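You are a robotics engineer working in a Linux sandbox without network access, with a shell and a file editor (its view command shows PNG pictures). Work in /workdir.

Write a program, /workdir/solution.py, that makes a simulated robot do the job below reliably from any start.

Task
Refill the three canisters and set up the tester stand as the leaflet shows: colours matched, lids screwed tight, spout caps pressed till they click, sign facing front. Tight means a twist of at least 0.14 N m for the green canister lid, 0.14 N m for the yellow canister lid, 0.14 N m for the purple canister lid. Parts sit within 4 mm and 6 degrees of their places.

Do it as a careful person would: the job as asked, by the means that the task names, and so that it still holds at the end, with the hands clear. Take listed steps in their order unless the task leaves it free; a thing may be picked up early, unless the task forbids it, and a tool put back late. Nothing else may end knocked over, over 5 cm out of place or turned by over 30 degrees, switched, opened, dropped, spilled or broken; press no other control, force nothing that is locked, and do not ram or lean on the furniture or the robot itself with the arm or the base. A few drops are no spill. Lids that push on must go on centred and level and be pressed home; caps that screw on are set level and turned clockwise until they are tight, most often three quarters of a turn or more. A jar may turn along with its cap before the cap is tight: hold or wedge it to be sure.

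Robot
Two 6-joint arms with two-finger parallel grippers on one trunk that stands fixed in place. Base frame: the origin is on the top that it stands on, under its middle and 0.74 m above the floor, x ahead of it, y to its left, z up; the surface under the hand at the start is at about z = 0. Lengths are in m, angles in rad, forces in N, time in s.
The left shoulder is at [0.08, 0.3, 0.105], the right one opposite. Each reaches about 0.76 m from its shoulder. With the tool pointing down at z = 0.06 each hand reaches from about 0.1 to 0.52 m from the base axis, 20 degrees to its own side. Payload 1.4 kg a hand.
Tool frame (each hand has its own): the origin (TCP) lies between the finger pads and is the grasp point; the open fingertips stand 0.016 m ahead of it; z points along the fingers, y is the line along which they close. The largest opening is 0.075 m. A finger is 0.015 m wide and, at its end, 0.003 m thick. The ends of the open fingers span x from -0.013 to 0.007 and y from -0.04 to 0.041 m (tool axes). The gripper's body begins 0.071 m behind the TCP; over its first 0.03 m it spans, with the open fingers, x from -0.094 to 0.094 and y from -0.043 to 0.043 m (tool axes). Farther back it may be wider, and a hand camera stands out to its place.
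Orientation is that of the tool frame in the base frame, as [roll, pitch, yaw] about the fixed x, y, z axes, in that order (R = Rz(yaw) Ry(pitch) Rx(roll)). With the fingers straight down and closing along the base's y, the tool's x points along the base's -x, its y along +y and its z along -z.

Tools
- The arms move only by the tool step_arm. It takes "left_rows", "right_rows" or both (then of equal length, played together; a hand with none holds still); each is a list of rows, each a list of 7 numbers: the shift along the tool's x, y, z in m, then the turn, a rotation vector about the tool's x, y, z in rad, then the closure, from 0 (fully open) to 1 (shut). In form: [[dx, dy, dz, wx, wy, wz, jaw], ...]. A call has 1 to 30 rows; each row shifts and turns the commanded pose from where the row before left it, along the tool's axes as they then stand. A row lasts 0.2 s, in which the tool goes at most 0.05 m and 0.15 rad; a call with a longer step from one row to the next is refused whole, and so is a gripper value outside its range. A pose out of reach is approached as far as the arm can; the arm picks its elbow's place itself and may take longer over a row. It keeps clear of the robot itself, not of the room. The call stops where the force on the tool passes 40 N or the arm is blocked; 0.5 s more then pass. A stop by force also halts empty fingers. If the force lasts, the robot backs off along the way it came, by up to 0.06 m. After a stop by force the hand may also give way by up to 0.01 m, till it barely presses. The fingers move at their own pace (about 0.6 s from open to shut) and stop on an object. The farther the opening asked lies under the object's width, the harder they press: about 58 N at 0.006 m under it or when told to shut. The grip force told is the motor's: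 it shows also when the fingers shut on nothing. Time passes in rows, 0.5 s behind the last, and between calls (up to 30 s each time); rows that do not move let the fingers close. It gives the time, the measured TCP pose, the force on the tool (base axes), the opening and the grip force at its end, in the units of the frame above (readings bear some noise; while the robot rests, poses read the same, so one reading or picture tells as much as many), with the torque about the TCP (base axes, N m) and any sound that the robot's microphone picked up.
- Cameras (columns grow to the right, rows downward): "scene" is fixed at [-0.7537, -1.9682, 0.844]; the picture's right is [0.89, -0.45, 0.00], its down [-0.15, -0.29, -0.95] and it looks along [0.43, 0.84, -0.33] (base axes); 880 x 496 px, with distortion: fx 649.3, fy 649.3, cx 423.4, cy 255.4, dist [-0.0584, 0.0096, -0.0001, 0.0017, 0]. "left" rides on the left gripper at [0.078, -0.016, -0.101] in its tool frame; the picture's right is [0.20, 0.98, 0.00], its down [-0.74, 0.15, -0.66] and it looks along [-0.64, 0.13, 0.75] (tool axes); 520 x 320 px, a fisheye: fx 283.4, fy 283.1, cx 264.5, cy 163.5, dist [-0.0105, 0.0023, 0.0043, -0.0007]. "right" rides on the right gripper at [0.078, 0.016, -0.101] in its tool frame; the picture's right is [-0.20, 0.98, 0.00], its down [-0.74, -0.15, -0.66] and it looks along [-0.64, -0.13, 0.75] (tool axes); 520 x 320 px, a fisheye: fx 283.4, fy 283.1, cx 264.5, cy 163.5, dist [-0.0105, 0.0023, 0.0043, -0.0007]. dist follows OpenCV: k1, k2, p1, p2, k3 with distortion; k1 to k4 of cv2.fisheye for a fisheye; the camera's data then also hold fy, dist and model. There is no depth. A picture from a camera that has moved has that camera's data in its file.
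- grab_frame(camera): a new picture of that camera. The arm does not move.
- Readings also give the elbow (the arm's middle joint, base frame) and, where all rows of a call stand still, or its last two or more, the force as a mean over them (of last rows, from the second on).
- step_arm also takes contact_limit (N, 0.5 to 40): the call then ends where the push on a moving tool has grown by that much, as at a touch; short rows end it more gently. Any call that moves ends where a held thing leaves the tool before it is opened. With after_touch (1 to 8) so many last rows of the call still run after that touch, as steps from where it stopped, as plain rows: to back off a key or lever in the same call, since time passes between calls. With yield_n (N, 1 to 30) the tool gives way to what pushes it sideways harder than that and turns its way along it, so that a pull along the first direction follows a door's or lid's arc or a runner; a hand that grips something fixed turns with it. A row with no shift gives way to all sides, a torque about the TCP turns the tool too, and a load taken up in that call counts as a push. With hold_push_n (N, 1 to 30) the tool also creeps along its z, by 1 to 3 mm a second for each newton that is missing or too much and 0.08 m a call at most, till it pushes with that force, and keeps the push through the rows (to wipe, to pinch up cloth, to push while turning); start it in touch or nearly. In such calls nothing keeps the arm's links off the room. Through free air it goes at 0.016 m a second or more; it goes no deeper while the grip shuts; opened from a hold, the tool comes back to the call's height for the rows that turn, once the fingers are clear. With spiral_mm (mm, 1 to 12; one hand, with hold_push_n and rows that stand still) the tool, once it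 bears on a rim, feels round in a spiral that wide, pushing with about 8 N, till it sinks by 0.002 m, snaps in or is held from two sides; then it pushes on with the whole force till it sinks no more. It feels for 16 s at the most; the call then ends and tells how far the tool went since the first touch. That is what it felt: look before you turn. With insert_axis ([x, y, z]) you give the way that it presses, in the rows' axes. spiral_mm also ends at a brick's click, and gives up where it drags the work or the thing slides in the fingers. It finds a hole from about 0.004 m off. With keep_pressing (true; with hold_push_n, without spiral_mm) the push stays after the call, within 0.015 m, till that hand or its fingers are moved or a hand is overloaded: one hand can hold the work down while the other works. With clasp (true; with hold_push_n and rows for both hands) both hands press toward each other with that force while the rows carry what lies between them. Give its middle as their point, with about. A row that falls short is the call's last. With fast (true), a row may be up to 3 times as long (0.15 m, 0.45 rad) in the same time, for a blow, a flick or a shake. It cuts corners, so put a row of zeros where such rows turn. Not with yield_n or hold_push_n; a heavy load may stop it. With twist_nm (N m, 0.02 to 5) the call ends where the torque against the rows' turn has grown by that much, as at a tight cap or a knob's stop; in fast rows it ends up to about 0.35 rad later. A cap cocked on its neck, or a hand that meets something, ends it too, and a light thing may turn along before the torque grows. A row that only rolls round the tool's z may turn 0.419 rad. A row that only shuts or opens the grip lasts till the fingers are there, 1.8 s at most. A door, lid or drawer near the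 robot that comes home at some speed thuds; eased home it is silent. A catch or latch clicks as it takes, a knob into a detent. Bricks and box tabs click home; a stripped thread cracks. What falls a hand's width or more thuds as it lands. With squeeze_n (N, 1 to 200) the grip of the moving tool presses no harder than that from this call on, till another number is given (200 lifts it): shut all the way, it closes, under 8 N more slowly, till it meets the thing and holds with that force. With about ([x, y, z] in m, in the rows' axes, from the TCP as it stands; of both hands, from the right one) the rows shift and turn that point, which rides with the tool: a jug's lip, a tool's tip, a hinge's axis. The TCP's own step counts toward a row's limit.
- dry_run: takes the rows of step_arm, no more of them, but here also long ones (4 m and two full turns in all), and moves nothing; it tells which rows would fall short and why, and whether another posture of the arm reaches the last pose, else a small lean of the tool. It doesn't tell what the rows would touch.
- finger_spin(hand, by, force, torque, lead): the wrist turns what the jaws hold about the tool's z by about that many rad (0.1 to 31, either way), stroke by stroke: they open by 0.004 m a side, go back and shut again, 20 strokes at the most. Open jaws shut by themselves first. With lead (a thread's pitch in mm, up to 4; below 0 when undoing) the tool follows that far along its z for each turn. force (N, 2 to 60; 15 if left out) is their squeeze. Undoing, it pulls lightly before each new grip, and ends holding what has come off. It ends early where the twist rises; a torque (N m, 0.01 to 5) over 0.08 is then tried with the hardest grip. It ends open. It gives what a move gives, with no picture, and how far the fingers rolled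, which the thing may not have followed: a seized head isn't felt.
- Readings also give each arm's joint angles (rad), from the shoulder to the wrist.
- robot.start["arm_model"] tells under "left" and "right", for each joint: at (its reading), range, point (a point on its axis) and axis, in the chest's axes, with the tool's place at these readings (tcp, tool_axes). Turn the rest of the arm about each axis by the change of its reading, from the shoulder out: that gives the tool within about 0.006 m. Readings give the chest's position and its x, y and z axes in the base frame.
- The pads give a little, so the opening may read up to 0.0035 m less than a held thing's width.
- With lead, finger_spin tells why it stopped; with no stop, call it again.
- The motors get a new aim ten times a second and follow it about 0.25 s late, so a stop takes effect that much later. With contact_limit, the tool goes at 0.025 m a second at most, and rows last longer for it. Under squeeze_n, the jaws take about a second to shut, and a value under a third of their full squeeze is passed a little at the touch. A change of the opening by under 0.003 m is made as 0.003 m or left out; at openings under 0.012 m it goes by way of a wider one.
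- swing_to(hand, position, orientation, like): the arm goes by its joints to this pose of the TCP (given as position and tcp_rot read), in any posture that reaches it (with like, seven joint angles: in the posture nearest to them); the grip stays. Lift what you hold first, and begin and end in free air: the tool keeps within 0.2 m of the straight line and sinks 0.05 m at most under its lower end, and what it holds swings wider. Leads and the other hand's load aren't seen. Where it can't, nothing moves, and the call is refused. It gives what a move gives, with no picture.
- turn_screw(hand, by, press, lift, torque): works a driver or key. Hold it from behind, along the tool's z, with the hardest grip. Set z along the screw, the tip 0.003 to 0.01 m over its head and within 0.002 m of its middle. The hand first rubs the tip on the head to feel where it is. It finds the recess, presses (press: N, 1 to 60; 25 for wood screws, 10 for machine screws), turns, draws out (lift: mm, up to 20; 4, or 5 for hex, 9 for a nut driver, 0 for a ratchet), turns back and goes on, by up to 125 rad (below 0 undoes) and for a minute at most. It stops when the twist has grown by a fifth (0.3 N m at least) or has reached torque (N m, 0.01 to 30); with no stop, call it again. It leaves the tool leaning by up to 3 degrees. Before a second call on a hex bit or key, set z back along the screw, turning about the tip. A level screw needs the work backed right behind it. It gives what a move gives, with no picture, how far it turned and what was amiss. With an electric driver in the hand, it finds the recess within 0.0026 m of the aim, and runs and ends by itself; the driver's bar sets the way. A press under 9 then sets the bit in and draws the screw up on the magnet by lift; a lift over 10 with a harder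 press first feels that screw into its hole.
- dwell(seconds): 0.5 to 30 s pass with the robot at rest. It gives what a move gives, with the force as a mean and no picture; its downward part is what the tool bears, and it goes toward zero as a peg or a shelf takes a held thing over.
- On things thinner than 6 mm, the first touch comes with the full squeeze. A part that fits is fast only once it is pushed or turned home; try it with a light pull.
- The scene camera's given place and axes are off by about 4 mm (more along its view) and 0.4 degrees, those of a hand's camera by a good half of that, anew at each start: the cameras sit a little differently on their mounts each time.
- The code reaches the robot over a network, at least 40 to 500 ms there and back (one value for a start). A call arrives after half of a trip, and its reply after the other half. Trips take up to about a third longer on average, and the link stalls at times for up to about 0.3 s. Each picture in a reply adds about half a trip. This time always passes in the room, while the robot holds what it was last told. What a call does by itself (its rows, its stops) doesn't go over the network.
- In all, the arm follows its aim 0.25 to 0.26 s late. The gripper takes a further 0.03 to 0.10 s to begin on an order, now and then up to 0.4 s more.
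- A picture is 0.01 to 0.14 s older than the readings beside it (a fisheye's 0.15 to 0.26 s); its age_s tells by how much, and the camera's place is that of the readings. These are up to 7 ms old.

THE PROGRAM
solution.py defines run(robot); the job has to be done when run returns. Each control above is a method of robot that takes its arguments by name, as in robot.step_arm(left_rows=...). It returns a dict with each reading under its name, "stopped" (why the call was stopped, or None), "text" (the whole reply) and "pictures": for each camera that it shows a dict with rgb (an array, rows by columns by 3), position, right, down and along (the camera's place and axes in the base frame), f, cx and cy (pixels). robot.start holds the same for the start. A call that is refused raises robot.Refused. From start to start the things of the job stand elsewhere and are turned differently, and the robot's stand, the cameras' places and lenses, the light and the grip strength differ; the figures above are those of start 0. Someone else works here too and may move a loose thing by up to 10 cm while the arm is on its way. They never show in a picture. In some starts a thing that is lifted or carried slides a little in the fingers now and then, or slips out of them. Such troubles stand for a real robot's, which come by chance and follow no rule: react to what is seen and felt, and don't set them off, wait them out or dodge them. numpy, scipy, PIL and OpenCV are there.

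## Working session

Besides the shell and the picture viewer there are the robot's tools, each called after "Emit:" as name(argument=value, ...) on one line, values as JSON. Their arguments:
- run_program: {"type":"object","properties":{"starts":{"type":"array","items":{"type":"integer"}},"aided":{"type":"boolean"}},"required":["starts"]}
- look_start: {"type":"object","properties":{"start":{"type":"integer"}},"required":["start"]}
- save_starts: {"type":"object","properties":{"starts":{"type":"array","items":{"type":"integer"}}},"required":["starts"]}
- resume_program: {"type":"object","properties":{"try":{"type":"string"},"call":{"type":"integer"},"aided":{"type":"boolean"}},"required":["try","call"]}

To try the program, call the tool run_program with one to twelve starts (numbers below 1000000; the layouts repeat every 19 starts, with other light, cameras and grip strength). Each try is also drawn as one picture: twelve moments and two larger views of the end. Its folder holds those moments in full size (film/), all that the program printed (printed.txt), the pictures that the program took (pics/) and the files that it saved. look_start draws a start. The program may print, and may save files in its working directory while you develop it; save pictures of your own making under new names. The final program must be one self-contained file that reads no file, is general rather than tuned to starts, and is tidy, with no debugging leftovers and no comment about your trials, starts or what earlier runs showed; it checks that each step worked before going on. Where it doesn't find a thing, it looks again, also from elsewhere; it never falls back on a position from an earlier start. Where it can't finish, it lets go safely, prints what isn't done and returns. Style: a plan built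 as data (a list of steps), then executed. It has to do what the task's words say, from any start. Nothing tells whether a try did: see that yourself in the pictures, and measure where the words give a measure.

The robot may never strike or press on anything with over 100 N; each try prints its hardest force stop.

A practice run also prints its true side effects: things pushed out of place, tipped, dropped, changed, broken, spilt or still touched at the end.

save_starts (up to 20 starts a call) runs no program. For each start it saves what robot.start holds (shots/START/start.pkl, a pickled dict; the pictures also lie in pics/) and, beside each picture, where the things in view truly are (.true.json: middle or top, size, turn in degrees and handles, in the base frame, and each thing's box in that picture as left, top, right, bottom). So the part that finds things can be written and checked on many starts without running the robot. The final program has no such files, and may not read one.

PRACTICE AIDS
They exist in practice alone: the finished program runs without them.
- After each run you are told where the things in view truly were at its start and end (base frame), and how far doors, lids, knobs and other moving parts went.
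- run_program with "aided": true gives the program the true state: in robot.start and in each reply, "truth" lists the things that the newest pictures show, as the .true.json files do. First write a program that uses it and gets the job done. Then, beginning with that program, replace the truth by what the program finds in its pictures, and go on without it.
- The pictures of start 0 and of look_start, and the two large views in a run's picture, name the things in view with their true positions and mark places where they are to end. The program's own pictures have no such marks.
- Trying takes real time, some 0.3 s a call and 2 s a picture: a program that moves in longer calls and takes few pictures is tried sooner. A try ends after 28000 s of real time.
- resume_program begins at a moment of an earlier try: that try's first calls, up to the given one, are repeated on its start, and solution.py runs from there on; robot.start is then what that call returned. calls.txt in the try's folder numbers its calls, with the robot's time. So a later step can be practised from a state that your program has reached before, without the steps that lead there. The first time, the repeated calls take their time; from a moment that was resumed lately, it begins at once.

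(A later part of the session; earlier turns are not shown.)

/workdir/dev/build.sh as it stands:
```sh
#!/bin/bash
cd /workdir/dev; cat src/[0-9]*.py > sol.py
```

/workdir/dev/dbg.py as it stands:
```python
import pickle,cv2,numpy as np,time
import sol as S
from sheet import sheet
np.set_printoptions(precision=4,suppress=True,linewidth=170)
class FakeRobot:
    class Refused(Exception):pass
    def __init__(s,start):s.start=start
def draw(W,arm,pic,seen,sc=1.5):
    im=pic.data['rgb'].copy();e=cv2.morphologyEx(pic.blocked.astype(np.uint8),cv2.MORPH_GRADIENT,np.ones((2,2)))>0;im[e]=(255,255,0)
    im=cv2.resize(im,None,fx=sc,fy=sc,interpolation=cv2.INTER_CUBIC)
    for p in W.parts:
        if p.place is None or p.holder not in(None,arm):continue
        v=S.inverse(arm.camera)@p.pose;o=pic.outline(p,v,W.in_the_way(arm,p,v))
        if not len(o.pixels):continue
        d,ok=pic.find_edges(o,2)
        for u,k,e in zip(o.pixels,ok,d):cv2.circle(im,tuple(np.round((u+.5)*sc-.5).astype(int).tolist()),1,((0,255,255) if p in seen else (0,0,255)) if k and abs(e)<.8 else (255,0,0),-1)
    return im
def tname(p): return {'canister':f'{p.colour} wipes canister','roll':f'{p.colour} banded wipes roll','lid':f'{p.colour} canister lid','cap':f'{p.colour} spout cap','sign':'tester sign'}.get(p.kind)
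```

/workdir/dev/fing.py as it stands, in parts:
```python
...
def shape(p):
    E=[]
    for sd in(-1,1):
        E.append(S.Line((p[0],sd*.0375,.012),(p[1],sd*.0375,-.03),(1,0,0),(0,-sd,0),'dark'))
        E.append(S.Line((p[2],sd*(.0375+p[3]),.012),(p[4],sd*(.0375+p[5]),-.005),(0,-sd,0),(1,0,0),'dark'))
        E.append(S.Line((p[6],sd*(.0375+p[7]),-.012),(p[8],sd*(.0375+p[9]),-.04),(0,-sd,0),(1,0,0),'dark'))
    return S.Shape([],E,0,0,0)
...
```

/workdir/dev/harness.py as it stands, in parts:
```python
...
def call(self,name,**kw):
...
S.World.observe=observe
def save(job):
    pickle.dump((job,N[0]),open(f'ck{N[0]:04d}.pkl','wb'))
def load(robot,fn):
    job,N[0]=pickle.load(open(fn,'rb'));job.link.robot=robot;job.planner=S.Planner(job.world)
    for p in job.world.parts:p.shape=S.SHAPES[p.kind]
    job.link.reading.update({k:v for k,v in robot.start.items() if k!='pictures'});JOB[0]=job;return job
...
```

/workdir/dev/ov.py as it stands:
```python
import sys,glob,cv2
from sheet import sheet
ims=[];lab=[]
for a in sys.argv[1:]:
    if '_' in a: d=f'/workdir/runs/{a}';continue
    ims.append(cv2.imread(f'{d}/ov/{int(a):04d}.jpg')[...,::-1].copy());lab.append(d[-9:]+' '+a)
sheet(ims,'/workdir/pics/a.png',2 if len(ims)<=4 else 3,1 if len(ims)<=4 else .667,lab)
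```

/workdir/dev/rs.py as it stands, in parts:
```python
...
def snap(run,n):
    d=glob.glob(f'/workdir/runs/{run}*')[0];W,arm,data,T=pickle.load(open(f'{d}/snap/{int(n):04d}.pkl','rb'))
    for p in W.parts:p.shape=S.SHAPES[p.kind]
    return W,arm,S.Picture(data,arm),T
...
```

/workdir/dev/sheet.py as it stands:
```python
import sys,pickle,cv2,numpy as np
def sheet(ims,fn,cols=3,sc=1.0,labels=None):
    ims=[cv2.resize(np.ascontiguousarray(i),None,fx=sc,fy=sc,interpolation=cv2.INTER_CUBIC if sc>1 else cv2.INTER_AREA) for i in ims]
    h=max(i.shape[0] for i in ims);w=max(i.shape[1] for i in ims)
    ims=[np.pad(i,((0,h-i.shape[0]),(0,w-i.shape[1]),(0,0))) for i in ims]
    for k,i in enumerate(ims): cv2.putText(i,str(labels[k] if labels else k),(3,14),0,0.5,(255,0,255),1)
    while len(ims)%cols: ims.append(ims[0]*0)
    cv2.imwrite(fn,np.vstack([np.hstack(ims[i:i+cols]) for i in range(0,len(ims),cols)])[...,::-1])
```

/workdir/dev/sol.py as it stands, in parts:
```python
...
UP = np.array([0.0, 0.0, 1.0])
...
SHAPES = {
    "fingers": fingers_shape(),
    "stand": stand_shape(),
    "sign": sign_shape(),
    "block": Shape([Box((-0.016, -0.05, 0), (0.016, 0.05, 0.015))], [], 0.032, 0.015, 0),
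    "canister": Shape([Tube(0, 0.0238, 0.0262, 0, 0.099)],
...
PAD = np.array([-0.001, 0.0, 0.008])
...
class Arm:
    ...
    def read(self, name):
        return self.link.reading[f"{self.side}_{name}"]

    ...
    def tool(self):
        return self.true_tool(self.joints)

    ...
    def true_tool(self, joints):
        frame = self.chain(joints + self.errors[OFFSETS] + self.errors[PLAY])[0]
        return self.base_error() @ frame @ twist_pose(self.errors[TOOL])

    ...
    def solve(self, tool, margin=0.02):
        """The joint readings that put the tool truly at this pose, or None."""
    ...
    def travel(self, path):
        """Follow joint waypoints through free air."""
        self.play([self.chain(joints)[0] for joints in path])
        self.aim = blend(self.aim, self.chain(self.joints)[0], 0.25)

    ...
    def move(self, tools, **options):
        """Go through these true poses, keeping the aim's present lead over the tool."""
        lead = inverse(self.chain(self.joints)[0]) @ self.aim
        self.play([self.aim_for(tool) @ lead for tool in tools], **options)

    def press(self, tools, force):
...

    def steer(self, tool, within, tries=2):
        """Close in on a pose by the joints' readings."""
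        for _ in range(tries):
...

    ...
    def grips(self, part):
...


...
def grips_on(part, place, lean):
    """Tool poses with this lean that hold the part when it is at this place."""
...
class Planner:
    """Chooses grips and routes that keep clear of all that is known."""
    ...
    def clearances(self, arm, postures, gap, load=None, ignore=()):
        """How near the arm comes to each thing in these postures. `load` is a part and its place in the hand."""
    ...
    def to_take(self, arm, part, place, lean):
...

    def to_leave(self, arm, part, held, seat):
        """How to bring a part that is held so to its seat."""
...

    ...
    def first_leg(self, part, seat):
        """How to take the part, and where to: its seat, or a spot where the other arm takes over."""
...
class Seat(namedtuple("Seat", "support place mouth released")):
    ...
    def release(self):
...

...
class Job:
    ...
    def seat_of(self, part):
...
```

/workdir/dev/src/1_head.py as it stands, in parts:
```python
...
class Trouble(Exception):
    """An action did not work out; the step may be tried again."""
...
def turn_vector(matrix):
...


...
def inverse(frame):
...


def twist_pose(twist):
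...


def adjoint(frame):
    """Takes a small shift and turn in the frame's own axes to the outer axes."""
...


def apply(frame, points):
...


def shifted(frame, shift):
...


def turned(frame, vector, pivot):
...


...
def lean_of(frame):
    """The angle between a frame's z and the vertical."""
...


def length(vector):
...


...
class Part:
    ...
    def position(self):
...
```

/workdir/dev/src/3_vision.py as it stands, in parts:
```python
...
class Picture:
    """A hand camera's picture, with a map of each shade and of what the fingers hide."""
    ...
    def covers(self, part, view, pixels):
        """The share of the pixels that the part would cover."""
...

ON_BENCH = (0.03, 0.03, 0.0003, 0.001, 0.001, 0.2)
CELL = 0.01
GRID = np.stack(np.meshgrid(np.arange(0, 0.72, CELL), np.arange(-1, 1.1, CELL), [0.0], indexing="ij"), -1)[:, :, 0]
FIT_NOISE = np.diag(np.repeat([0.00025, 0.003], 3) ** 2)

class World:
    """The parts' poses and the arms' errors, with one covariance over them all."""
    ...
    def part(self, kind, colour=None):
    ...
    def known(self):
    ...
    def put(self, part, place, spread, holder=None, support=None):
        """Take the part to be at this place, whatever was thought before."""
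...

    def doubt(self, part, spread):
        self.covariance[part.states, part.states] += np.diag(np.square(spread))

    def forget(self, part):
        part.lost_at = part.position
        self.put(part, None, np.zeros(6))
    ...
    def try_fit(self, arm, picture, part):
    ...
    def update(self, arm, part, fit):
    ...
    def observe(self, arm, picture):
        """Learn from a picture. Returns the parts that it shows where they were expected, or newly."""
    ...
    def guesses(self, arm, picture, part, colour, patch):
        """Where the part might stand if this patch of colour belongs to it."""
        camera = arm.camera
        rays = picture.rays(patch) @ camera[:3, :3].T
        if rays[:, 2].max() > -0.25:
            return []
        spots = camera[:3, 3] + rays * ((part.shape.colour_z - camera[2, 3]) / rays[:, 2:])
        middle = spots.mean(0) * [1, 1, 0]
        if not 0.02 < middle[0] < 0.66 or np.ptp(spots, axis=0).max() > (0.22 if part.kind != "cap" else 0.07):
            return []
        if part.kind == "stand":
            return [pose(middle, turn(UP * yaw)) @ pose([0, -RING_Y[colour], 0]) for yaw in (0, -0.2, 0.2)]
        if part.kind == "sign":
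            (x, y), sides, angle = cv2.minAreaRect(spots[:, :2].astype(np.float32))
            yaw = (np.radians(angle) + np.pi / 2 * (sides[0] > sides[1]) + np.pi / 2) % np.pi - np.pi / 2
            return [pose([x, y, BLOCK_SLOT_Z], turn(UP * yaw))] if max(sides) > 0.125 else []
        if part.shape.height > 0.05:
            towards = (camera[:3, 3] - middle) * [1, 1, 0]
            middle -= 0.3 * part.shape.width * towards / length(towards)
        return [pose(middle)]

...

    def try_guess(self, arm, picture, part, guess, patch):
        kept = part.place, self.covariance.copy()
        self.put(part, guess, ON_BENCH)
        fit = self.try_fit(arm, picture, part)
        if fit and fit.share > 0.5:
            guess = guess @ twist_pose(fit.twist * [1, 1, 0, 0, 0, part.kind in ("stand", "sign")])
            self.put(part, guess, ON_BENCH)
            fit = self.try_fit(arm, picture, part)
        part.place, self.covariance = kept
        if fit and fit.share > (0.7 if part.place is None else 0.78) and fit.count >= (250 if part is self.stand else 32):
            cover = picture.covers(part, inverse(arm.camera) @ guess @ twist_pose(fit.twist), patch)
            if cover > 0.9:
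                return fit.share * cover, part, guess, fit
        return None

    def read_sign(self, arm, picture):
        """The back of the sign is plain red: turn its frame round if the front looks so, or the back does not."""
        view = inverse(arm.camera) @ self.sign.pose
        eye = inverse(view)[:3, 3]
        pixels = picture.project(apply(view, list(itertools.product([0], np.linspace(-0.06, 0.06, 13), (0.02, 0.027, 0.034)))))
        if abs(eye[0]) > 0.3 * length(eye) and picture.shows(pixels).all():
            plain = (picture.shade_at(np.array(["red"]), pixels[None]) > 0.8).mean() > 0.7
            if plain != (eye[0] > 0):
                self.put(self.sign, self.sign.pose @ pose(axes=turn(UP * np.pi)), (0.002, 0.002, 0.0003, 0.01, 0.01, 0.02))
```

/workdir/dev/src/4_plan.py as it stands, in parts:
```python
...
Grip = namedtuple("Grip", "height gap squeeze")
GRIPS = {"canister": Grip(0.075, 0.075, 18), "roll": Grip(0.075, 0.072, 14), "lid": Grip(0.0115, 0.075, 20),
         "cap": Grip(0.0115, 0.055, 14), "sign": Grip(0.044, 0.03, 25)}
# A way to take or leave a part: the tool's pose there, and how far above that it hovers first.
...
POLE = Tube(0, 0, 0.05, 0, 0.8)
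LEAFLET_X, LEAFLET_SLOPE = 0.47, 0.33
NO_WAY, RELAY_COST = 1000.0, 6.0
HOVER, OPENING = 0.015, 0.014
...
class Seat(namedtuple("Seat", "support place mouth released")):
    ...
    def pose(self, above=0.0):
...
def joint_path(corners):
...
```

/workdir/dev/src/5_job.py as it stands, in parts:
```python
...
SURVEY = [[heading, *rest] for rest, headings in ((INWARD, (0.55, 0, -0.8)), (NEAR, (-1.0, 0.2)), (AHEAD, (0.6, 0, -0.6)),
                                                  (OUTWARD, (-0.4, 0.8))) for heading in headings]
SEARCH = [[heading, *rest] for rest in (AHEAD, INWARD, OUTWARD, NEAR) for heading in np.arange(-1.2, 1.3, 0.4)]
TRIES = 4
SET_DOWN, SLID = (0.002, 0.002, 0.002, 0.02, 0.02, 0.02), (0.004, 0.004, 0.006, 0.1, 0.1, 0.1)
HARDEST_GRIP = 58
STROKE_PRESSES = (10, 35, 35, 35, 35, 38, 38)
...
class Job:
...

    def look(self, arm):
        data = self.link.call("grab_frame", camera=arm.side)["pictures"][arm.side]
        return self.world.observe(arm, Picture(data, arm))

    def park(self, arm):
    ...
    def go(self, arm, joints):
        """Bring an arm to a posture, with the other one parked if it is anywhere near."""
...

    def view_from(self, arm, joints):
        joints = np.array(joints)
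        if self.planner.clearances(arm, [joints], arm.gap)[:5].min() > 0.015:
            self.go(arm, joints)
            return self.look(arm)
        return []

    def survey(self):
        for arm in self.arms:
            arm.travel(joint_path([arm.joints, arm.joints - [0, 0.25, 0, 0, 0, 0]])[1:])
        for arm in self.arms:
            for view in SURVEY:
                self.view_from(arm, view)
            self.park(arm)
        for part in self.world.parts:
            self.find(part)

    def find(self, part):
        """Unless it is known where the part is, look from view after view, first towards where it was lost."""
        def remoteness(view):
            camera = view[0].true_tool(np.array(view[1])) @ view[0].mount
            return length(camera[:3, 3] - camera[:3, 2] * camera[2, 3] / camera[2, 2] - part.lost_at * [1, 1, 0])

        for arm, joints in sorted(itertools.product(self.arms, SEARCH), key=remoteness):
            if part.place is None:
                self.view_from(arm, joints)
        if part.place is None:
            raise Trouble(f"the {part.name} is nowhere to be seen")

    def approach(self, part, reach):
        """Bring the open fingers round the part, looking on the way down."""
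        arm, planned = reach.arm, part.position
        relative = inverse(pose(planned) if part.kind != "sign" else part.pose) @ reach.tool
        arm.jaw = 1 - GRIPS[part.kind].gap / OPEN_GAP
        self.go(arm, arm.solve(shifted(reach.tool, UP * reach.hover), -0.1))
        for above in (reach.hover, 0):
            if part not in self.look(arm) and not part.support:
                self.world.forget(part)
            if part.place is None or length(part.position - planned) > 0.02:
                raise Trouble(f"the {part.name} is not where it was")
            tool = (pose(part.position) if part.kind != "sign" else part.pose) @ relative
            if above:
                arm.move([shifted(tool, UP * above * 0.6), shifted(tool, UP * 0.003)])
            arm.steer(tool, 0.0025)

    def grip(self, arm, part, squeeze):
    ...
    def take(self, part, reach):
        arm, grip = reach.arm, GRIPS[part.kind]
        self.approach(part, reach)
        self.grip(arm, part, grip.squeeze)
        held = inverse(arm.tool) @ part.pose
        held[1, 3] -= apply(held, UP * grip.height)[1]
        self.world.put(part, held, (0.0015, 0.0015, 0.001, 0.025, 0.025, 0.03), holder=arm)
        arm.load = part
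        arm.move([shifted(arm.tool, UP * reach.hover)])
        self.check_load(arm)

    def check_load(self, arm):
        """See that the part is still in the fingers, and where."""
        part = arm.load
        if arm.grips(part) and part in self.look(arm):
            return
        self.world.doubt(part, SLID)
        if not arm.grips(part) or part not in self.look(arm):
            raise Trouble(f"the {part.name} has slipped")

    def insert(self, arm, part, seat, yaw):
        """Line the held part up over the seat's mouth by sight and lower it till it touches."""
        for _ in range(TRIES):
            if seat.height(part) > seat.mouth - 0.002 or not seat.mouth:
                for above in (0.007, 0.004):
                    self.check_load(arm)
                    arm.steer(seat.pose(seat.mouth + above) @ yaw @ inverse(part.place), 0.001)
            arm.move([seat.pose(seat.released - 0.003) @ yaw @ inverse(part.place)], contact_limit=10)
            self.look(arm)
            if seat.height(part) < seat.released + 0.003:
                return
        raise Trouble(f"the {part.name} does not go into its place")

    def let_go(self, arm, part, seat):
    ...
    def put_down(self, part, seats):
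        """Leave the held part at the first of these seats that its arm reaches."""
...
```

View /workdir/pics/a.png

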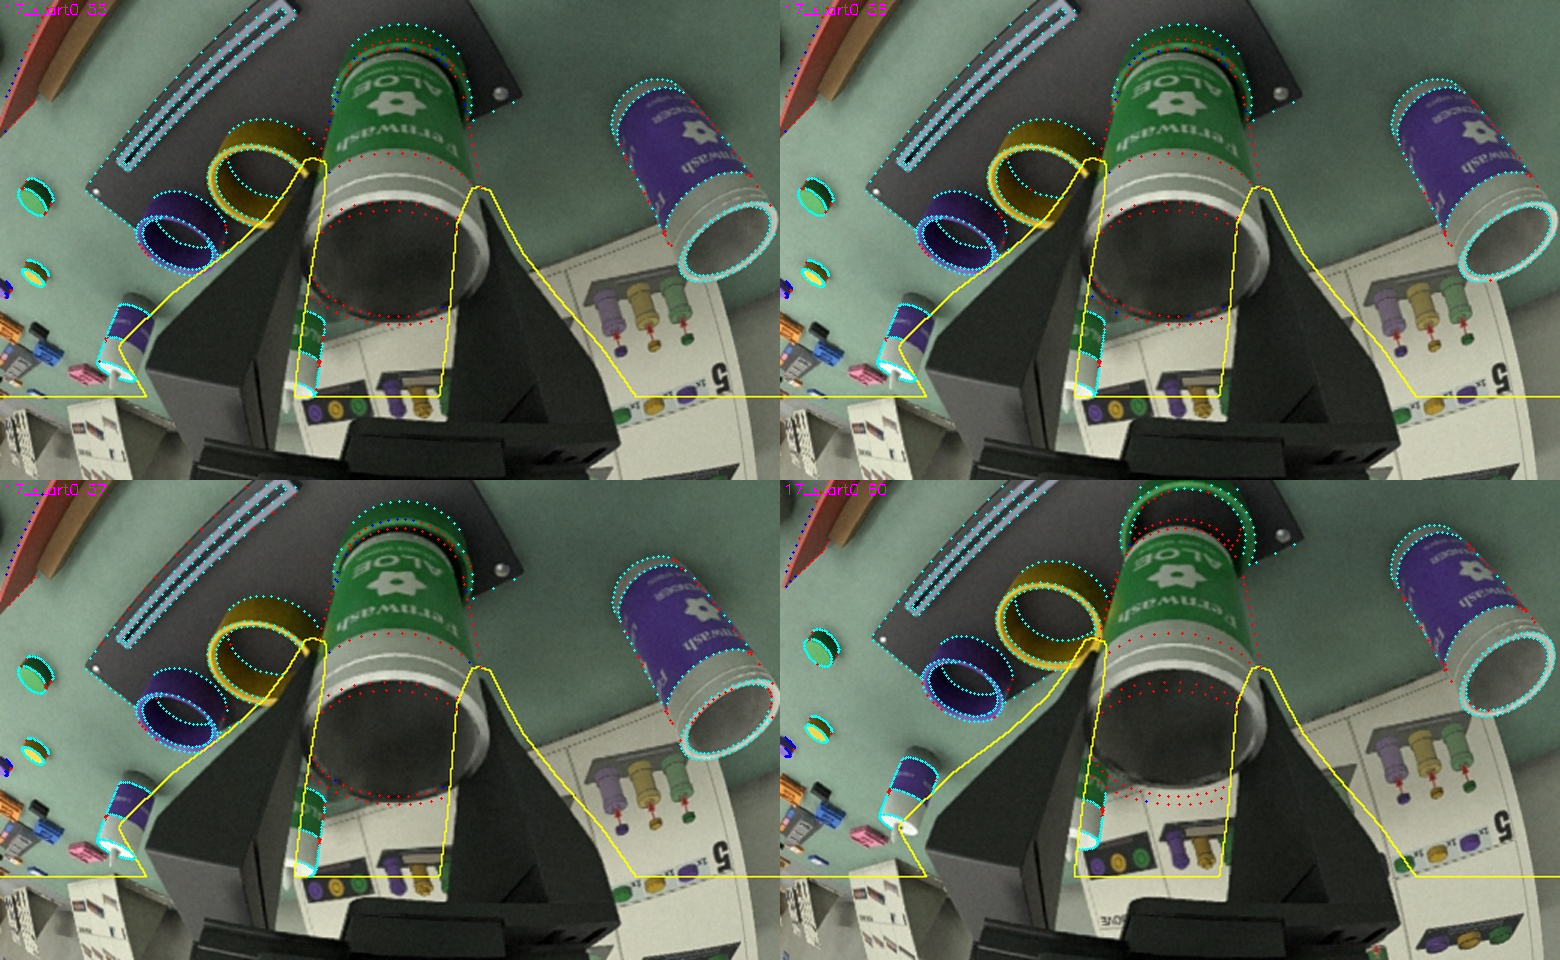

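```bash
cd /workdir/dev; cat rs.py; python3 rs.py 017_start0 45 47 48 51 | grep -iE "green can|^#|^[0-9]"; python3 ov.py 017_start0 45 47 48 51
```

```text
"""replay snapshots: rs.py RUN n n n"""
from dbg import *
import sys,glob
def snap(run,n):
    d=glob.glob(f'/workdir/runs/{run}*')[0];W,arm,data,T=pickle.load(open(f'{d}/snap/{int(n):04d}.pkl','rb'))
    for p in W.parts:p.shape=S.SHAPES[p.kind]
    return W,arm,S.Picture(data,arm),T
def verbose():
    tf=S.World.try_fit
    def try_fit(self,arm,pic,part):
        f=tf(self,arm,pic,part)
        if f:print('   ',part.name,part.position.round(3),round(f.share,2),f.count,(f.twist*[1e3,1e3,1e3,57,57,57]).round(1))
        return f
    S.World.try_fit=try_fit
if __name__=='__main__':
    ims=[];verbose()
    for n in sys.argv[2:]:
        W,arm,pic,T=snap(sys.argv[1],n);print(n);seen=W.observe(arm,pic);print([p.name for p in seen]);ims.append(draw(W,arm,pic,seen,1.5 if len(sys.argv)>3 else 3))
    sheet(ims,'../pics/a.png',min(2,len(ims)),1,sys.argv[2:])
45
    green canister [0.405 0.247 0.051] 0.84 105 [ 0.9  0.2 -0.  -0.1 -0.1  0. ]
['green canister', 'yellow canister', 'purple canister']
47
    green canister [0.328 0.024 0.05 ] 0.0 82 [-1.6 -0.4 -1.1 -0.  -1.4  0. ]
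48
    green canister [0.327 0.025 0.049] 0.71 85 [-1.7 -0.5 -0.6 -0.1 -1.5  0. ]
['stand', 'green canister', 'purple canister', 'green roll', 'purple roll', 'green cap', 'yellow cap']
51
    green canister [0.323 0.022 0.036] 0.69 82 [ 0.1 -0.  -0.5 -0.   0.1  0. ]
['stand', 'green canister', 'purple canister', 'green roll', 'purple roll', 'green cap', 'yellow cap']
```

View /workdir/pics/a.png

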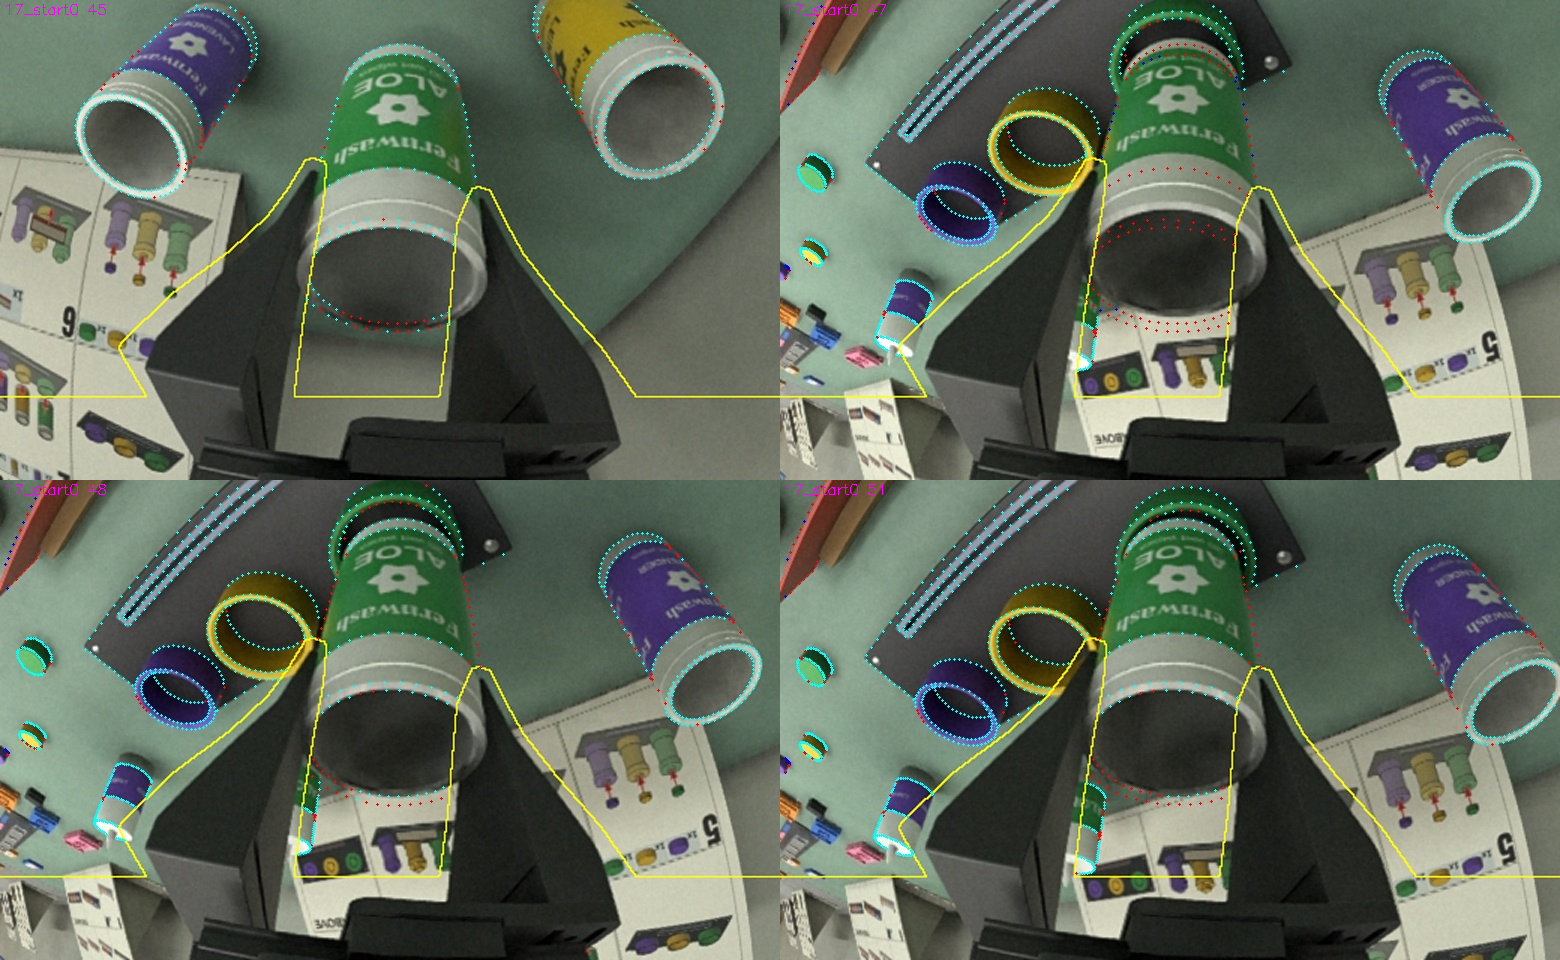

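```bash
cd /workdir/dev; grep -E "look|==|contact_limit|!!" ../runs/017_start7/trace.txt | sed -n '33,50p' | cut -c1-120 | sed 's/  */ /g'; cat > ck.py <<'E'
from dbg import *
import glob
def ck(run,n=None):
    f=sorted(glob.glob(f'/workdir/runs/{run}/ck*.pkl'))[-1] if n is None else f'/workdir/runs/{run}/ck{n:04d}.pkl'
    J,N=pickle.load(open(f,'rb'));J.planner=S.Planner(J.world)
    for p in J.world.parts:p.shape=S.SHAPES[p.kind]
    return J
def votes(W,fn='/workdir/pics/a.png'):
    im=np.where(W.votes>0,200,np.where(W.votes<0,60,0)).astype(np.uint8);im=cv2.cvtColor(cv2.resize(im[::-1,::-1].copy(),None,fx=5,fy=5,interpolation=0),cv2.COLOR_GRAY2BGR)
    for p in W.known():
        x,y=p.position[:2];cv2.circle(im,(int((1.095-y)*500),int((.715-x)*500)),int(p.shape.width*250) if p.kind!='stand' else 3,{'green':(0,160,0),'yellow':(0,200,255),'purple':(200,0,150)}.get(p.colour,(0,0,255)),-1)
    cv2.imwrite(fn,im)
E
python3 - <<'E'
from ck import *
J=ck('017_start7');W=J.world;P=J.planner;p=W.part('canister','yellow');print(p.position);votes(W);a=J.arms[0]
for lean in S.LEANS:
    r=P.to_take(a,p,p.pose,lean);n=[t for t in S.grips_on(p,p.pose,lean) if a.solve(t,.06) is not None and a.solve(S.shifted(t,S.UP*.06),.06) is not None]
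    print(round(np.degrees(lean)),r.cost,len(n),[P.clearances(a,[a.solve(t)],.075,ignore=[p]+J.arms)[:5].round(3) for t in n[:2]], r.tool is not None and P.to_leave(a,p,S.inverse(r.tool)@p.pose,J.seat_of(p)).cost)
E
```

```text
#78 look l d0.6/0.31 [ sta yrol gcap ycap pcap]
#80 look l d1.9/0.46 [ sta grol yrol prol gcap ycap pcap]
#83 look r d0.2/0.10 [yrol pcap]
#85 look r d0.6/0.19 [yrol gcap ycap]
#87 look l d0.4/0.41 [ sta pcan yrol ycap]
#89 look l d0.8/0.39 [ sta ylid pcan gcap ycap rsig]
== place ('canister', 'green') after call 89
#91 look l d2.4/0.63 [glid gcan ycan] true[0.41, 0.639, 0.05] tilt0
#95 look l d0.6/0.11 [glid gcan ycan pcan] true[0.41, 0.639, 0.05] tilt0
#100 look l d1.1/0.26 [glid gcan ycan] held[3.7 0. 8.4] true[0.411, 0.64, 0.114] tilt1
#102 look l d1.4/0.21 [glid ylid plid gcan ycan pcan] seat[-1.1 4.5 45. ] tilt[-0.4 -0.9] held[3.8 0. 8.2] true[0.336, 0
#104 look l d0.7/0.21 [ sta glid ylid plid gcan ycan pcan] seat[-0.6 1.1 31.2] tilt[0.4 0.2] held[3.8 0.1 8.3] true[0.33
#107 e/put_down/insert/move 1 {'contact_limit': 10} l p[343.1 420.1 91.6] F[-1. 0. 4.] M[0.0, 0.05, 0.0] g51.9/14.6 
#108 look l d0.6/0.24 [ sta ylid plid gcan ycan pcan] seat[ 0.2 -1. 2.3] tilt[-0.2 0. ] held[3.7 0.1 8.3] true[0.337, 0
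#110 look l d1.5/0.18 [ sta ylid plid gcan ycan pcan] seat[-0.9 -0.1 1.9] tilt[-0.5 -0.7] true[0.336, 0.424, 0.056] tilt
#112 look l d0.5/0.13 [glid ylid plid gcan ycan pcan] seat[-1.1 -0.7 1.6] tilt[-0.1 -0.4] true[0.336, 0.424, 0.056] tilt
== place ('canister', 'yellow') after call 112
!! TROUBLE no way to bring the yellow canister to its place
[ 0.4202  0.7458 -0.0003]
0 1000.0 0 [] False
10 1000.0 0 [] False
-10 1000.0 0 [] False
20 1000.0 0 [] False
-20 1000.0 0 [] False
30 1000.0 0 [] False
-30 1000.0 0 [] False
38 1000.0 3 [array([ 0.063, -0.05 ,  0.143,  0.258,  0.213]), array([ 0.063, -0.046,  0.169,  0.256,  0.215])] False
```

View /workdir/pics/a.png

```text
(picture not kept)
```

```bash
cd /workdir/dev; python3 - <<'E'
p='src/3_vision.py';s=open(p).read()
s=s.replace('''    def doubt(self, part, spread):
        self.covariance[part.states, part.states] += np.diag(np.square(spread))
''','''    def doubt(self, part, spread):
        """Add doubt about a part's pose, along its own axes or, while it is held, along the tool's at the pads."""
        into = adjoint(inverse(part.place) @ pose(PAD)) if part.holder else np.eye(6)
        self.covariance[part.states, part.states] += into * np.square(spread) @ into.T
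''')
s=s.replace('''ON_BENCH = (0.03, 0.03, 0.0003, 0.001, 0.001, 0.2)
''','''ON_BENCH = (0.03, 0.03, 0.0003, 0.001, 0.001, 0.2)
SET_DOWN = (0.002, 0.002, 0.002, 0.02, 0.02, 0.02)
IN_HAND = (0.002, 0.0005, 0.002, 0.01, 0.04, 0.015)
''')
s=s.replace('''            return []
        if part.kind == "stand":
''','''            return []
        if part.place is None and middle[0] < LEAFLET_X:
            part.lost_at = middle
        if part.kind == "stand":
''')
a=s.index('    def try_guess(');b=s.index('    def read_sign(')
s=s[:a]+'''    def try_place(self, arm, picture, part, place, spread):
        """How the part would fit the picture if it were at that place."""
        kept = part.place, self.covariance.copy()
        self.put(part, place, spread, part.holder, part.support)
        fit = self.try_fit(arm, picture, part)
        part.place, self.covariance = kept
        return fit

    def try_guess(self, arm, picture, part, guess, patch):
        fit = self.try_place(arm, picture, part, guess, ON_BENCH)
        if fit and fit.share > 0.5:
            guess = guess @ twist_pose(fit.twist * [1, 1, 0, 0, 0, part.kind in ("stand", "sign")])
            fit = self.try_place(arm, picture, part, guess, ON_BENCH)
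        if fit and fit.share > (0.7 if part.place is None else 0.78) and fit.count >= (250 if part is self.stand else 32):
            cover = picture.covers(part, inverse(arm.camera) @ guess @ twist_pose(fit.twist), patch)
            if cover > 0.9:
                return fit.share * cover, part, guess, fit
        return None

    def refit(self, arm, picture, part, places, spread):
        """Take the part to be at whichever of these places fits the picture best. Returns whether any does."""
        trials = [(self.try_place(arm, picture, part, place, spread), place) for place in places]
        trials = [(fit, place) for fit, place in trials if fit and fit.share > 0.6 and fit.count >= 24]
        if trials:
            fit, place = max(trials, key=lambda trial: trial[0].share)
            self.put(part, place, spread, part.holder, part.support)
            self.update(arm, part, fit)
        return bool(trials)

    def refit_load(self, arm, picture):
        """Find the held part again after it has slid or swung between the pads."""
        slides = itertools.product((0, -0.004, 0.004), (0, 0.004, 0.008, 0.012, -0.004), (0, -0.1, 0.1, -0.2, 0.2))
        places = [shifted(turned(arm.load.place, [0, swing, 0], PAD), [x, 0, z]) for x, z, swing in slides]
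        return self.refit(arm, picture, arm.load, places, IN_HAND)

'''+s[b:]
s=s.replace("FIT_NOISE = ","LEAFLET_X, LEAFLET_SLOPE = 0.47, 0.33\nFIT_NOISE = ",1)
open(p,'w').write(s)
p='src/4_plan.py';s=open(p).read()
s=s.replace("LEAFLET_X, LEAFLET_SLOPE = 0.47, 0.33\n","")
s=s.replace('"lid": Grip(0.0115,','"lid": Grip(0.0095,').replace('"cap": Grip(0.0115,','"cap": Grip(0.0105,')
open(p,'w').write(s)

p='src/5_job.py';s=open(p).read()
s=s.replace("SET_DOWN, SLID = (0.002, 0.002, 0.002, 0.02, 0.02, 0.02), (0.004, 0.004, 0.006, 0.1, 0.1, 0.1)\n","")
s=s.replace('''    def look(self, arm):
        data = self.link.call("grab_frame", camera=arm.side)["pictures"][arm.side]
        return self.world.observe(arm, Picture(data, arm))
''','''    def photograph(self, arm):
        return Picture(self.link.call("grab_frame", camera=arm.side)["pictures"][arm.side], arm)

    def look(self, arm):
        return self.world.observe(arm, self.photograph(arm))
''')
a=s.index('    def view_from(');b=s.index('    def approach(')
s=s[:a]+'''    def view_from(self, arm, joints):
        """Look from a posture. Returns what was seen, or None if there is not known to be room for it."""
        if self.planner.clearances(arm, [np.array(joints)], arm.gap).min() < 0.015:
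            return None
        self.go(arm, np.array(joints))
        return self.look(arm)

    def survey(self):
        for arm in self.arms:
            arm.travel(joint_path([arm.joints, arm.joints - [0, 0.25, 0, 0, 0, 0]])[1:])
        for arm in self.arms:
            views = SURVEY
            for _ in range(2):
                views = [view for view in views if self.view_from(arm, view) is None]
            self.park(arm)
        for part in self.world.parts:
            self.find(part)

    def find(self, part):
        """Unless it is known where the part is, look from view after view, first towards where it was lost."""
        def remoteness(view):
            sight = apply(inverse(view[0].true_tool(np.array(view[1])) @ view[0].mount), part.lost_at * [1, 1, 0])
            return length(sight / length(sight) - CLEAR_SIGHT) + length(sight)

        views = list(itertools.product(self.arms, SEARCH))
        while part.place is None:
            if not views:
                raise Trouble(f"the {part.name} is nowhere to be seen")
            views.sort(key=remoteness)
            self.view_from(*views.pop(0))

'''+s[b:]
s=s.replace("TRIES = 4\n","CLEAR_SIGHT = np.array([0, -0.3, 0.95])\nTRIES = 4\n")
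a=s.index('        held = inverse(arm.tool) @ part.pose');b=s.index('    def insert(')
s=s[:a]+'''        held = inverse(arm.tool) @ part.pose
        middle = apply(held, UP * grip.height)
        square = np.cross(held[:3, 2], held[:3, 2] * [1, 0, 1])
        self.world.put(part, shifted(turned(held, square, middle), -middle * [0, 1, 0]), IN_HAND, holder=arm)
        arm.load = part
        arm.move([shifted(arm.tool, UP * reach.hover)])
        self.check_load(arm)

    def check_load(self, arm):
        """See that the part is still in the fingers, and where."""
        if not arm.grips(arm.load):
            raise Trouble(f"the {arm.load.name} has slipped")
        picture = self.photograph(arm)
        if arm.load not in self.world.observe(arm, picture):
            self.world.refit_load(arm, picture)

'''+s[b:]
open(p,'w').write(s)
p='src/4_plan.py';s=open(p).read()
open(p,'w').write(s)
p='harness.py';s=open(p).read()
s=s.replace("def save(job):","""_rf=S.World.refit
def refit(self,arm,pic,part,places,spread):
    a=part.place;r=_rf(self,arm,pic,part,places,spread)
    if r and a is not None:
        D=part.place@S.inverse(a);print('   REFIT',part.name,'shift',((S.apply(D,S.PAD)-S.PAD if part.holder else part.place[:3,3]-a[:3,3])*1e3).round(1),'turn',np.degrees(S.turn_vector(D[:3,:3])).round(1))
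        os.makedirs('ov',exist_ok=True);cv2.imwrite(f'ov/{N[0]:04d}.jpg',draw(self,arm,pic,[part],1.5)[...,::-1])
    else: print('   REFIT',part.name,r)
    return r
S.World.refit=refit
def save(job):""")
open(p,'w').write(s)
E
./build.sh; cat > /tmp/t.py <<'E'
import sys;sys.path.insert(0,'/workdir/dev')
from rs import *
ims=[]
for n in (47,55,60):
    W,arm,pic,T=snap('017_start0',n);seen=W.observe(arm,pic);p=arm.load;a=p.place.copy();t=time.time()
    r=W.refit_load(arm,pic);D=p.place@S.inverse(a);f=W.try_fit(arm,pic,p)
    print(n,r,round(time.time()-t,1),((S.apply(D,S.PAD)-S.PAD)*1e3).round(1),np.degrees(S.turn_vector(D[:3,:3])).round(1),f.share,f.count,'rel ring',(S.apply(S.inverse(W.stand.pose),S.apply(p.pose,[0,0,.05]))*1e3-[0,95,0]).round(1),np.degrees(S.lean_of(p.pose)).round(1),np.array(T['green wipes canister']['centre'])*1e3-[336,25,0],T['green wipes canister']['tilt'])
    ims.append(draw(W,arm,pic,[p],1.2)[:,130:500])
sheet(ims,'/workdir/pics/a.png',3,1)
E
python3 /tmp/t.py
```

```text
47 True 1.1 [ 1.4 -0.1  5.2] [ 0.3 -0.1 -0.1] 0.7952755905511811 101 rel ring [ 2.2  0.9 94.8] 0.8 [ 1.  1. 93.] 1
55 True 1.4 [-2.7  0.2  3.7] [ 0.2 -4.2 -0. ] 0.7387387387387387 82 rel ring [-3.3  1.  78.3] 4.7 [-3.  1. 78.] 5
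60 True 1.4 [-2.2  0.2  9. ] [ 0.2 -3.1 -0. ] 0.75 99 rel ring [ 5.7 -7.6 91.3] 4.7 [ 6. -8. 91.] 5
```

```bash
cd /workdir/dev; sed -i 's/self.planner.clearances(arm, \[np.array(joints)\], arm.gap).min() < 0.015/self.planner.clearances(arm, [np.array(joints)], arm.gap, ignore=self.arms).min() < 0.015/' src/5_job.py; ./build.sh; grep -E "look|==|!!" ../runs/017_start5/trace.txt | sed -n '/green.*after call 174/,$p' | cut -c1-170 | sed 's/\[[a-z ]*\]//; s/  */ /g' | head -26; grep -E "screw/press" ../runs/017_start5/trace.txt | sed -n '1,75p' | sed -E 's/.*M\[[^,]*,[^,]*, ([^]]*)\].*/\1/' | tr '\n' ' '
cat > /workdir/solution.py <<'E'
import sys;sys.path.insert(0,'/workdir/dev')
from ex import *
@guard
def run(robot):
    job=load(robot,'/workdir/runs/017_start5/ck0403.pkl');W=job.world
    for c in S.COLOURS:
        cap=H.FOCUS[0]=W.part('cap',c);seat=job.seat_of(cap);save(job)
        reach,seat=job.planner.first_leg(cap,seat);arm=reach.arm;print(arm.side,seat.support and seat.support.name,np.degrees(S.lean_of(reach.tool)))
        job.take(cap,reach)
        if not seat.support:
            job.put_down(cap,[seat]);reach,seat=job.planner.first_leg(cap,job.seat_of(cap));arm=reach.arm;job.take(cap,reach)
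        reach=job.planner.to_leave(arm,cap,cap.place,seat);yaw=S.inverse(seat.release())@reach.tool@cap.place
        job.go(arm,arm.solve(S.shifted(reach.tool,S.UP*reach.hover),-.1))
        for above in (0.009, 0.006):
            job.check_load(arm);arm.steer(seat.pose(seat.mouth + above) @ yaw @ S.inverse(cap.place), 0.001)
        job.check_load(arm);save(job)
        for F in (0,4,8,12,16,20,25,30):
            arm.press([seat.pose(.003)@yaw@S.inverse(cap.place)],F);job.check_load(arm)
            if 'click' in job.link.sounds: job.link.sounds.clear();break
        arm.press([arm.tool],0)
        job.let_go(arm,cap,seat)
    save(job)
E
```

```text
== place ('lid', 'green') after call 174
#176 look l d1.3/0.20 true[0.305, 0.476, 0.012] tilt0
#180 look l d1.1/0.20 true[0.305, 0.476, 0.012] tilt0
#185 look l d0.2/0.02 held[-1.9 0. 6.7] true[0.306, 0.477, 0.055] tilt0
#188 look l d0.4/0.17 seat[-2.3 0.3 25. ] tilt[-0.4 0.2] held[-1.9 -0. 6.6] true[0.333, 0.127, 0.134] tilt0
#191 look l d0.5/0.17 seat[-0.6 0.4 14.3] tilt[ 0.4 -0.1] held[-1.9 -0. 6.6] true[0.335, 0.126, 0.123] tilt0
#194 look l d0.4/0.12 seat[0.5 0.1 0.9] tilt[ 0.4 -0.3] held[-2. -0. 6.6] true[0.335, 0.124, 0.11] tilt3
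#196 look l d0.4/0.09 seat[ 0.3 0.4 -0.3] tilt[0.3 0.1] true[0.335, 0.125, 0.109] tilt0
#198 look l d0.3/0.22 seat[ 0.2 0.5 -0. ] tilt[0.3 0.1] true[0.335, 0.125, 0.109] tilt0
== screw ('lid', 'green') after call 198
#200 look l d0.5/0.24 seat[ 0.4 0.2 -0.4] tilt[0.1 0.2] true[0.335, 0.125, 0.109] tilt0
#203 look l d1.2/0.14 seat[ 0.4 0.1 -0.4] tilt[0.1 0.2] true[0.335, 0.125, 0.109] tilt0
#205 look l d0.4/0.08 seat[ 0.5 0.1 -0.4] tilt[0.1 0.1] true[0.335, 0.125, 0.109] tilt0
#218 look l d1.9/0.32 seat[ 0.8 0.5 -2.5] tilt[-0.1 -0.1] true[0.335, 0.125, 0.106] tilt0
#221 look l d1.8/0.33 seat[ 0.6 0.1 -2.8] tilt[-0.1 0. ] true[0.335, 0.125, 0.106] tilt0
#235 look l d0.4/0.18 seat[ 1.2 0.7 -4.9] tilt[-0.2 -0.1] true[0.336, 0.125, 0.104] tilt0
#238 look l d0.8/0.19 seat[ 1.1 0.4 -5.1] tilt[-0.1 0.1] true[0.336, 0.125, 0.104] tilt0
#251 look l d1.0/0.24 seat[ 1. -0.3 -5.3] tilt[-0.1 -0.1] true[0.336, 0.124, 0.104] tilt0
#255 look l d0.5/0.10 seat[ 0.9 -0.6 -5.5] tilt[0.1 0. ] true[0.336, 0.124, 0.104] tilt0
== place ('lid', 'yellow') after call 255
#257 look l d0.4/0.10 true[0.207, 0.222, 0.012] tilt0
#260 look l d0.7/0.33 true[0.207, 0.222, 0.012] tilt0
#263 look l d0.4/0.17 held[-1.5 0.1 6.8] true[0.205, 0.225, 0.052] tilt1
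#265 look l d2.5/0.46 seat[ 0.5 1.8 20.1] tilt[-0. 0.2] held[-1.5 0.1 6.9] true[0.337, 0.031, 0.129] tilt0
#268 look l d0.8/0.12 seat[-2. 0.4 10.9] tilt[0.9 0. ] held[-1.6 0.1 7. ] true[0.335, 0.033, 0.12] tilt1
#272 look l d0.5/0.05 seat[ 0.4 -0.6 0. ] tilt[-0.5 -0.2] held[-1.6 0.1 7. ] true[0.335, 0.03, 0.109] tilt0
0.01 -0.05 0.05 0.03 0.08 0.1 0.07 0.06 0.04 0.09 -0.01 -0.03 -0.01 -0.05 0.03 0.04 0.09 0.06 0.04 0.07 0.07 0.22 0.03 -0.04 -0.02 0.0 0.26 0.34 0.23 0.29 0.36 0.33 0.23 0.31 0.05 -0.07 -0.05 0.02 0.0 0.07 0.11 0.05 0.09 0.07 0.04 0.07 0.05 -0.06 0.0 0.04 0.06 0.07 0.07 0.07 0.07 0.07 0.06 -0.05 0.0 0.22 0.32 0.37 0.33 0.3 0.35 0.36 0.08 -0.07 -0.04 0.0 0.07 0.06 0.08 0.12 0.1 
```

Emit:
resume_program(try="017_start5", call=403, aided=true)

```text
start 5: the program ran to its end; ended at 838 s after 74 calls; force stops 0; side effects: testers stopper yellow is still touched; picture: runs/018_start5/film.png
truly, at the start (base frame, m): green wipes canister middle [0.415, 0.334, 0.05], turned -91.0 degrees; green banded wipes roll middle [0.168, -0.121, 0.051], turned -60.0 degrees; yellow wipes canister middle [0.414, 0.424, 0.05], turned -52.0 degrees; yellow banded wipes roll middle [0.426, 0.036, 0.051], turned 80.0 degrees; purple wipes canister middle [0.452, 0.18, 0.05], turned -180.0 degrees; purple banded wipes roll middle [0.401, -0.269, 0.051], turned 162.0 degrees; tester sign middle [0.167, 0.059, 0.028], turned -100.0 degrees; green canister lid middle [0.305, 0.476, 0.012], turned -97.0 degrees; green spout cap middle [0.376, -0.166, 0.007], turned -164.0 degrees; yellow canister lid middle [0.207, 0.222, 0.012], turned -72.0 degrees; yellow spout cap middle [0.296, -0.166, 0.007], turned -12.0 degrees; purple canister lid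 middle [0.325, 0.333, 0.012], turned -84.0 degrees; purple spout cap middle [0.332, -0.317, 0.007], turned -108.0 degrees; black end cap middle [0.315, -0.525, 0.009], turned -98.0 degrees; tester stand leaflet middle [0.589, -0.08, 0.133], turned -91.0 degrees; slotted block middle [0.167, 0.059, 0.008], turned -100.0 degrees
truly, at the end (base frame, m): green wipes canister middle [0.336, 0.125, 0.056], turned 15.0 degrees; yellow wipes canister middle [0.336, 0.031, 0.056], turned 74.0 degrees; yellow banded wipes roll middle [0.335, 0.031, 0.061], turned -128.0 degrees; purple wipes canister middle [0.335, -0.065, 0.056], turned -45.0 degrees; purple banded wipes roll middle [0.334, -0.065, 0.061], turned 29.0 degrees; tester sign middle [0.167, 0.059, 0.028], turned -100.0 degrees; green canister lid middle [0.336, 0.125, 0.104], turned -155.0 degrees; green spout cap middle [0.336, 0.125, 0.117], turned 120.0 degrees; yellow canister lid middle [0.336, 0.031, 0.104], turned -140.0 degrees; yellow spout cap middle [0.296, -0.165, 0.047], turned -12.0 degrees; purple canister lid middle [0.335, -0.065, 0.104], turned -49.0 degrees; purple spout cap middle [0.332, -0.317, 0.007], turned -108.0 degrees; slotted block middle [0.167, 0.059, 0.008], turned -100.0 degrees; tester stand leaflet middle [0.589, -0.08, 0.133], turned -91.0 degrees; black end cap middle [0.315, -0.525, 0.009], turned -98.0 degrees
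imensions (has 0, gufunc core with signature (n?,k),(k,m?)->(n?,m?) requires 1)
 477 []
```

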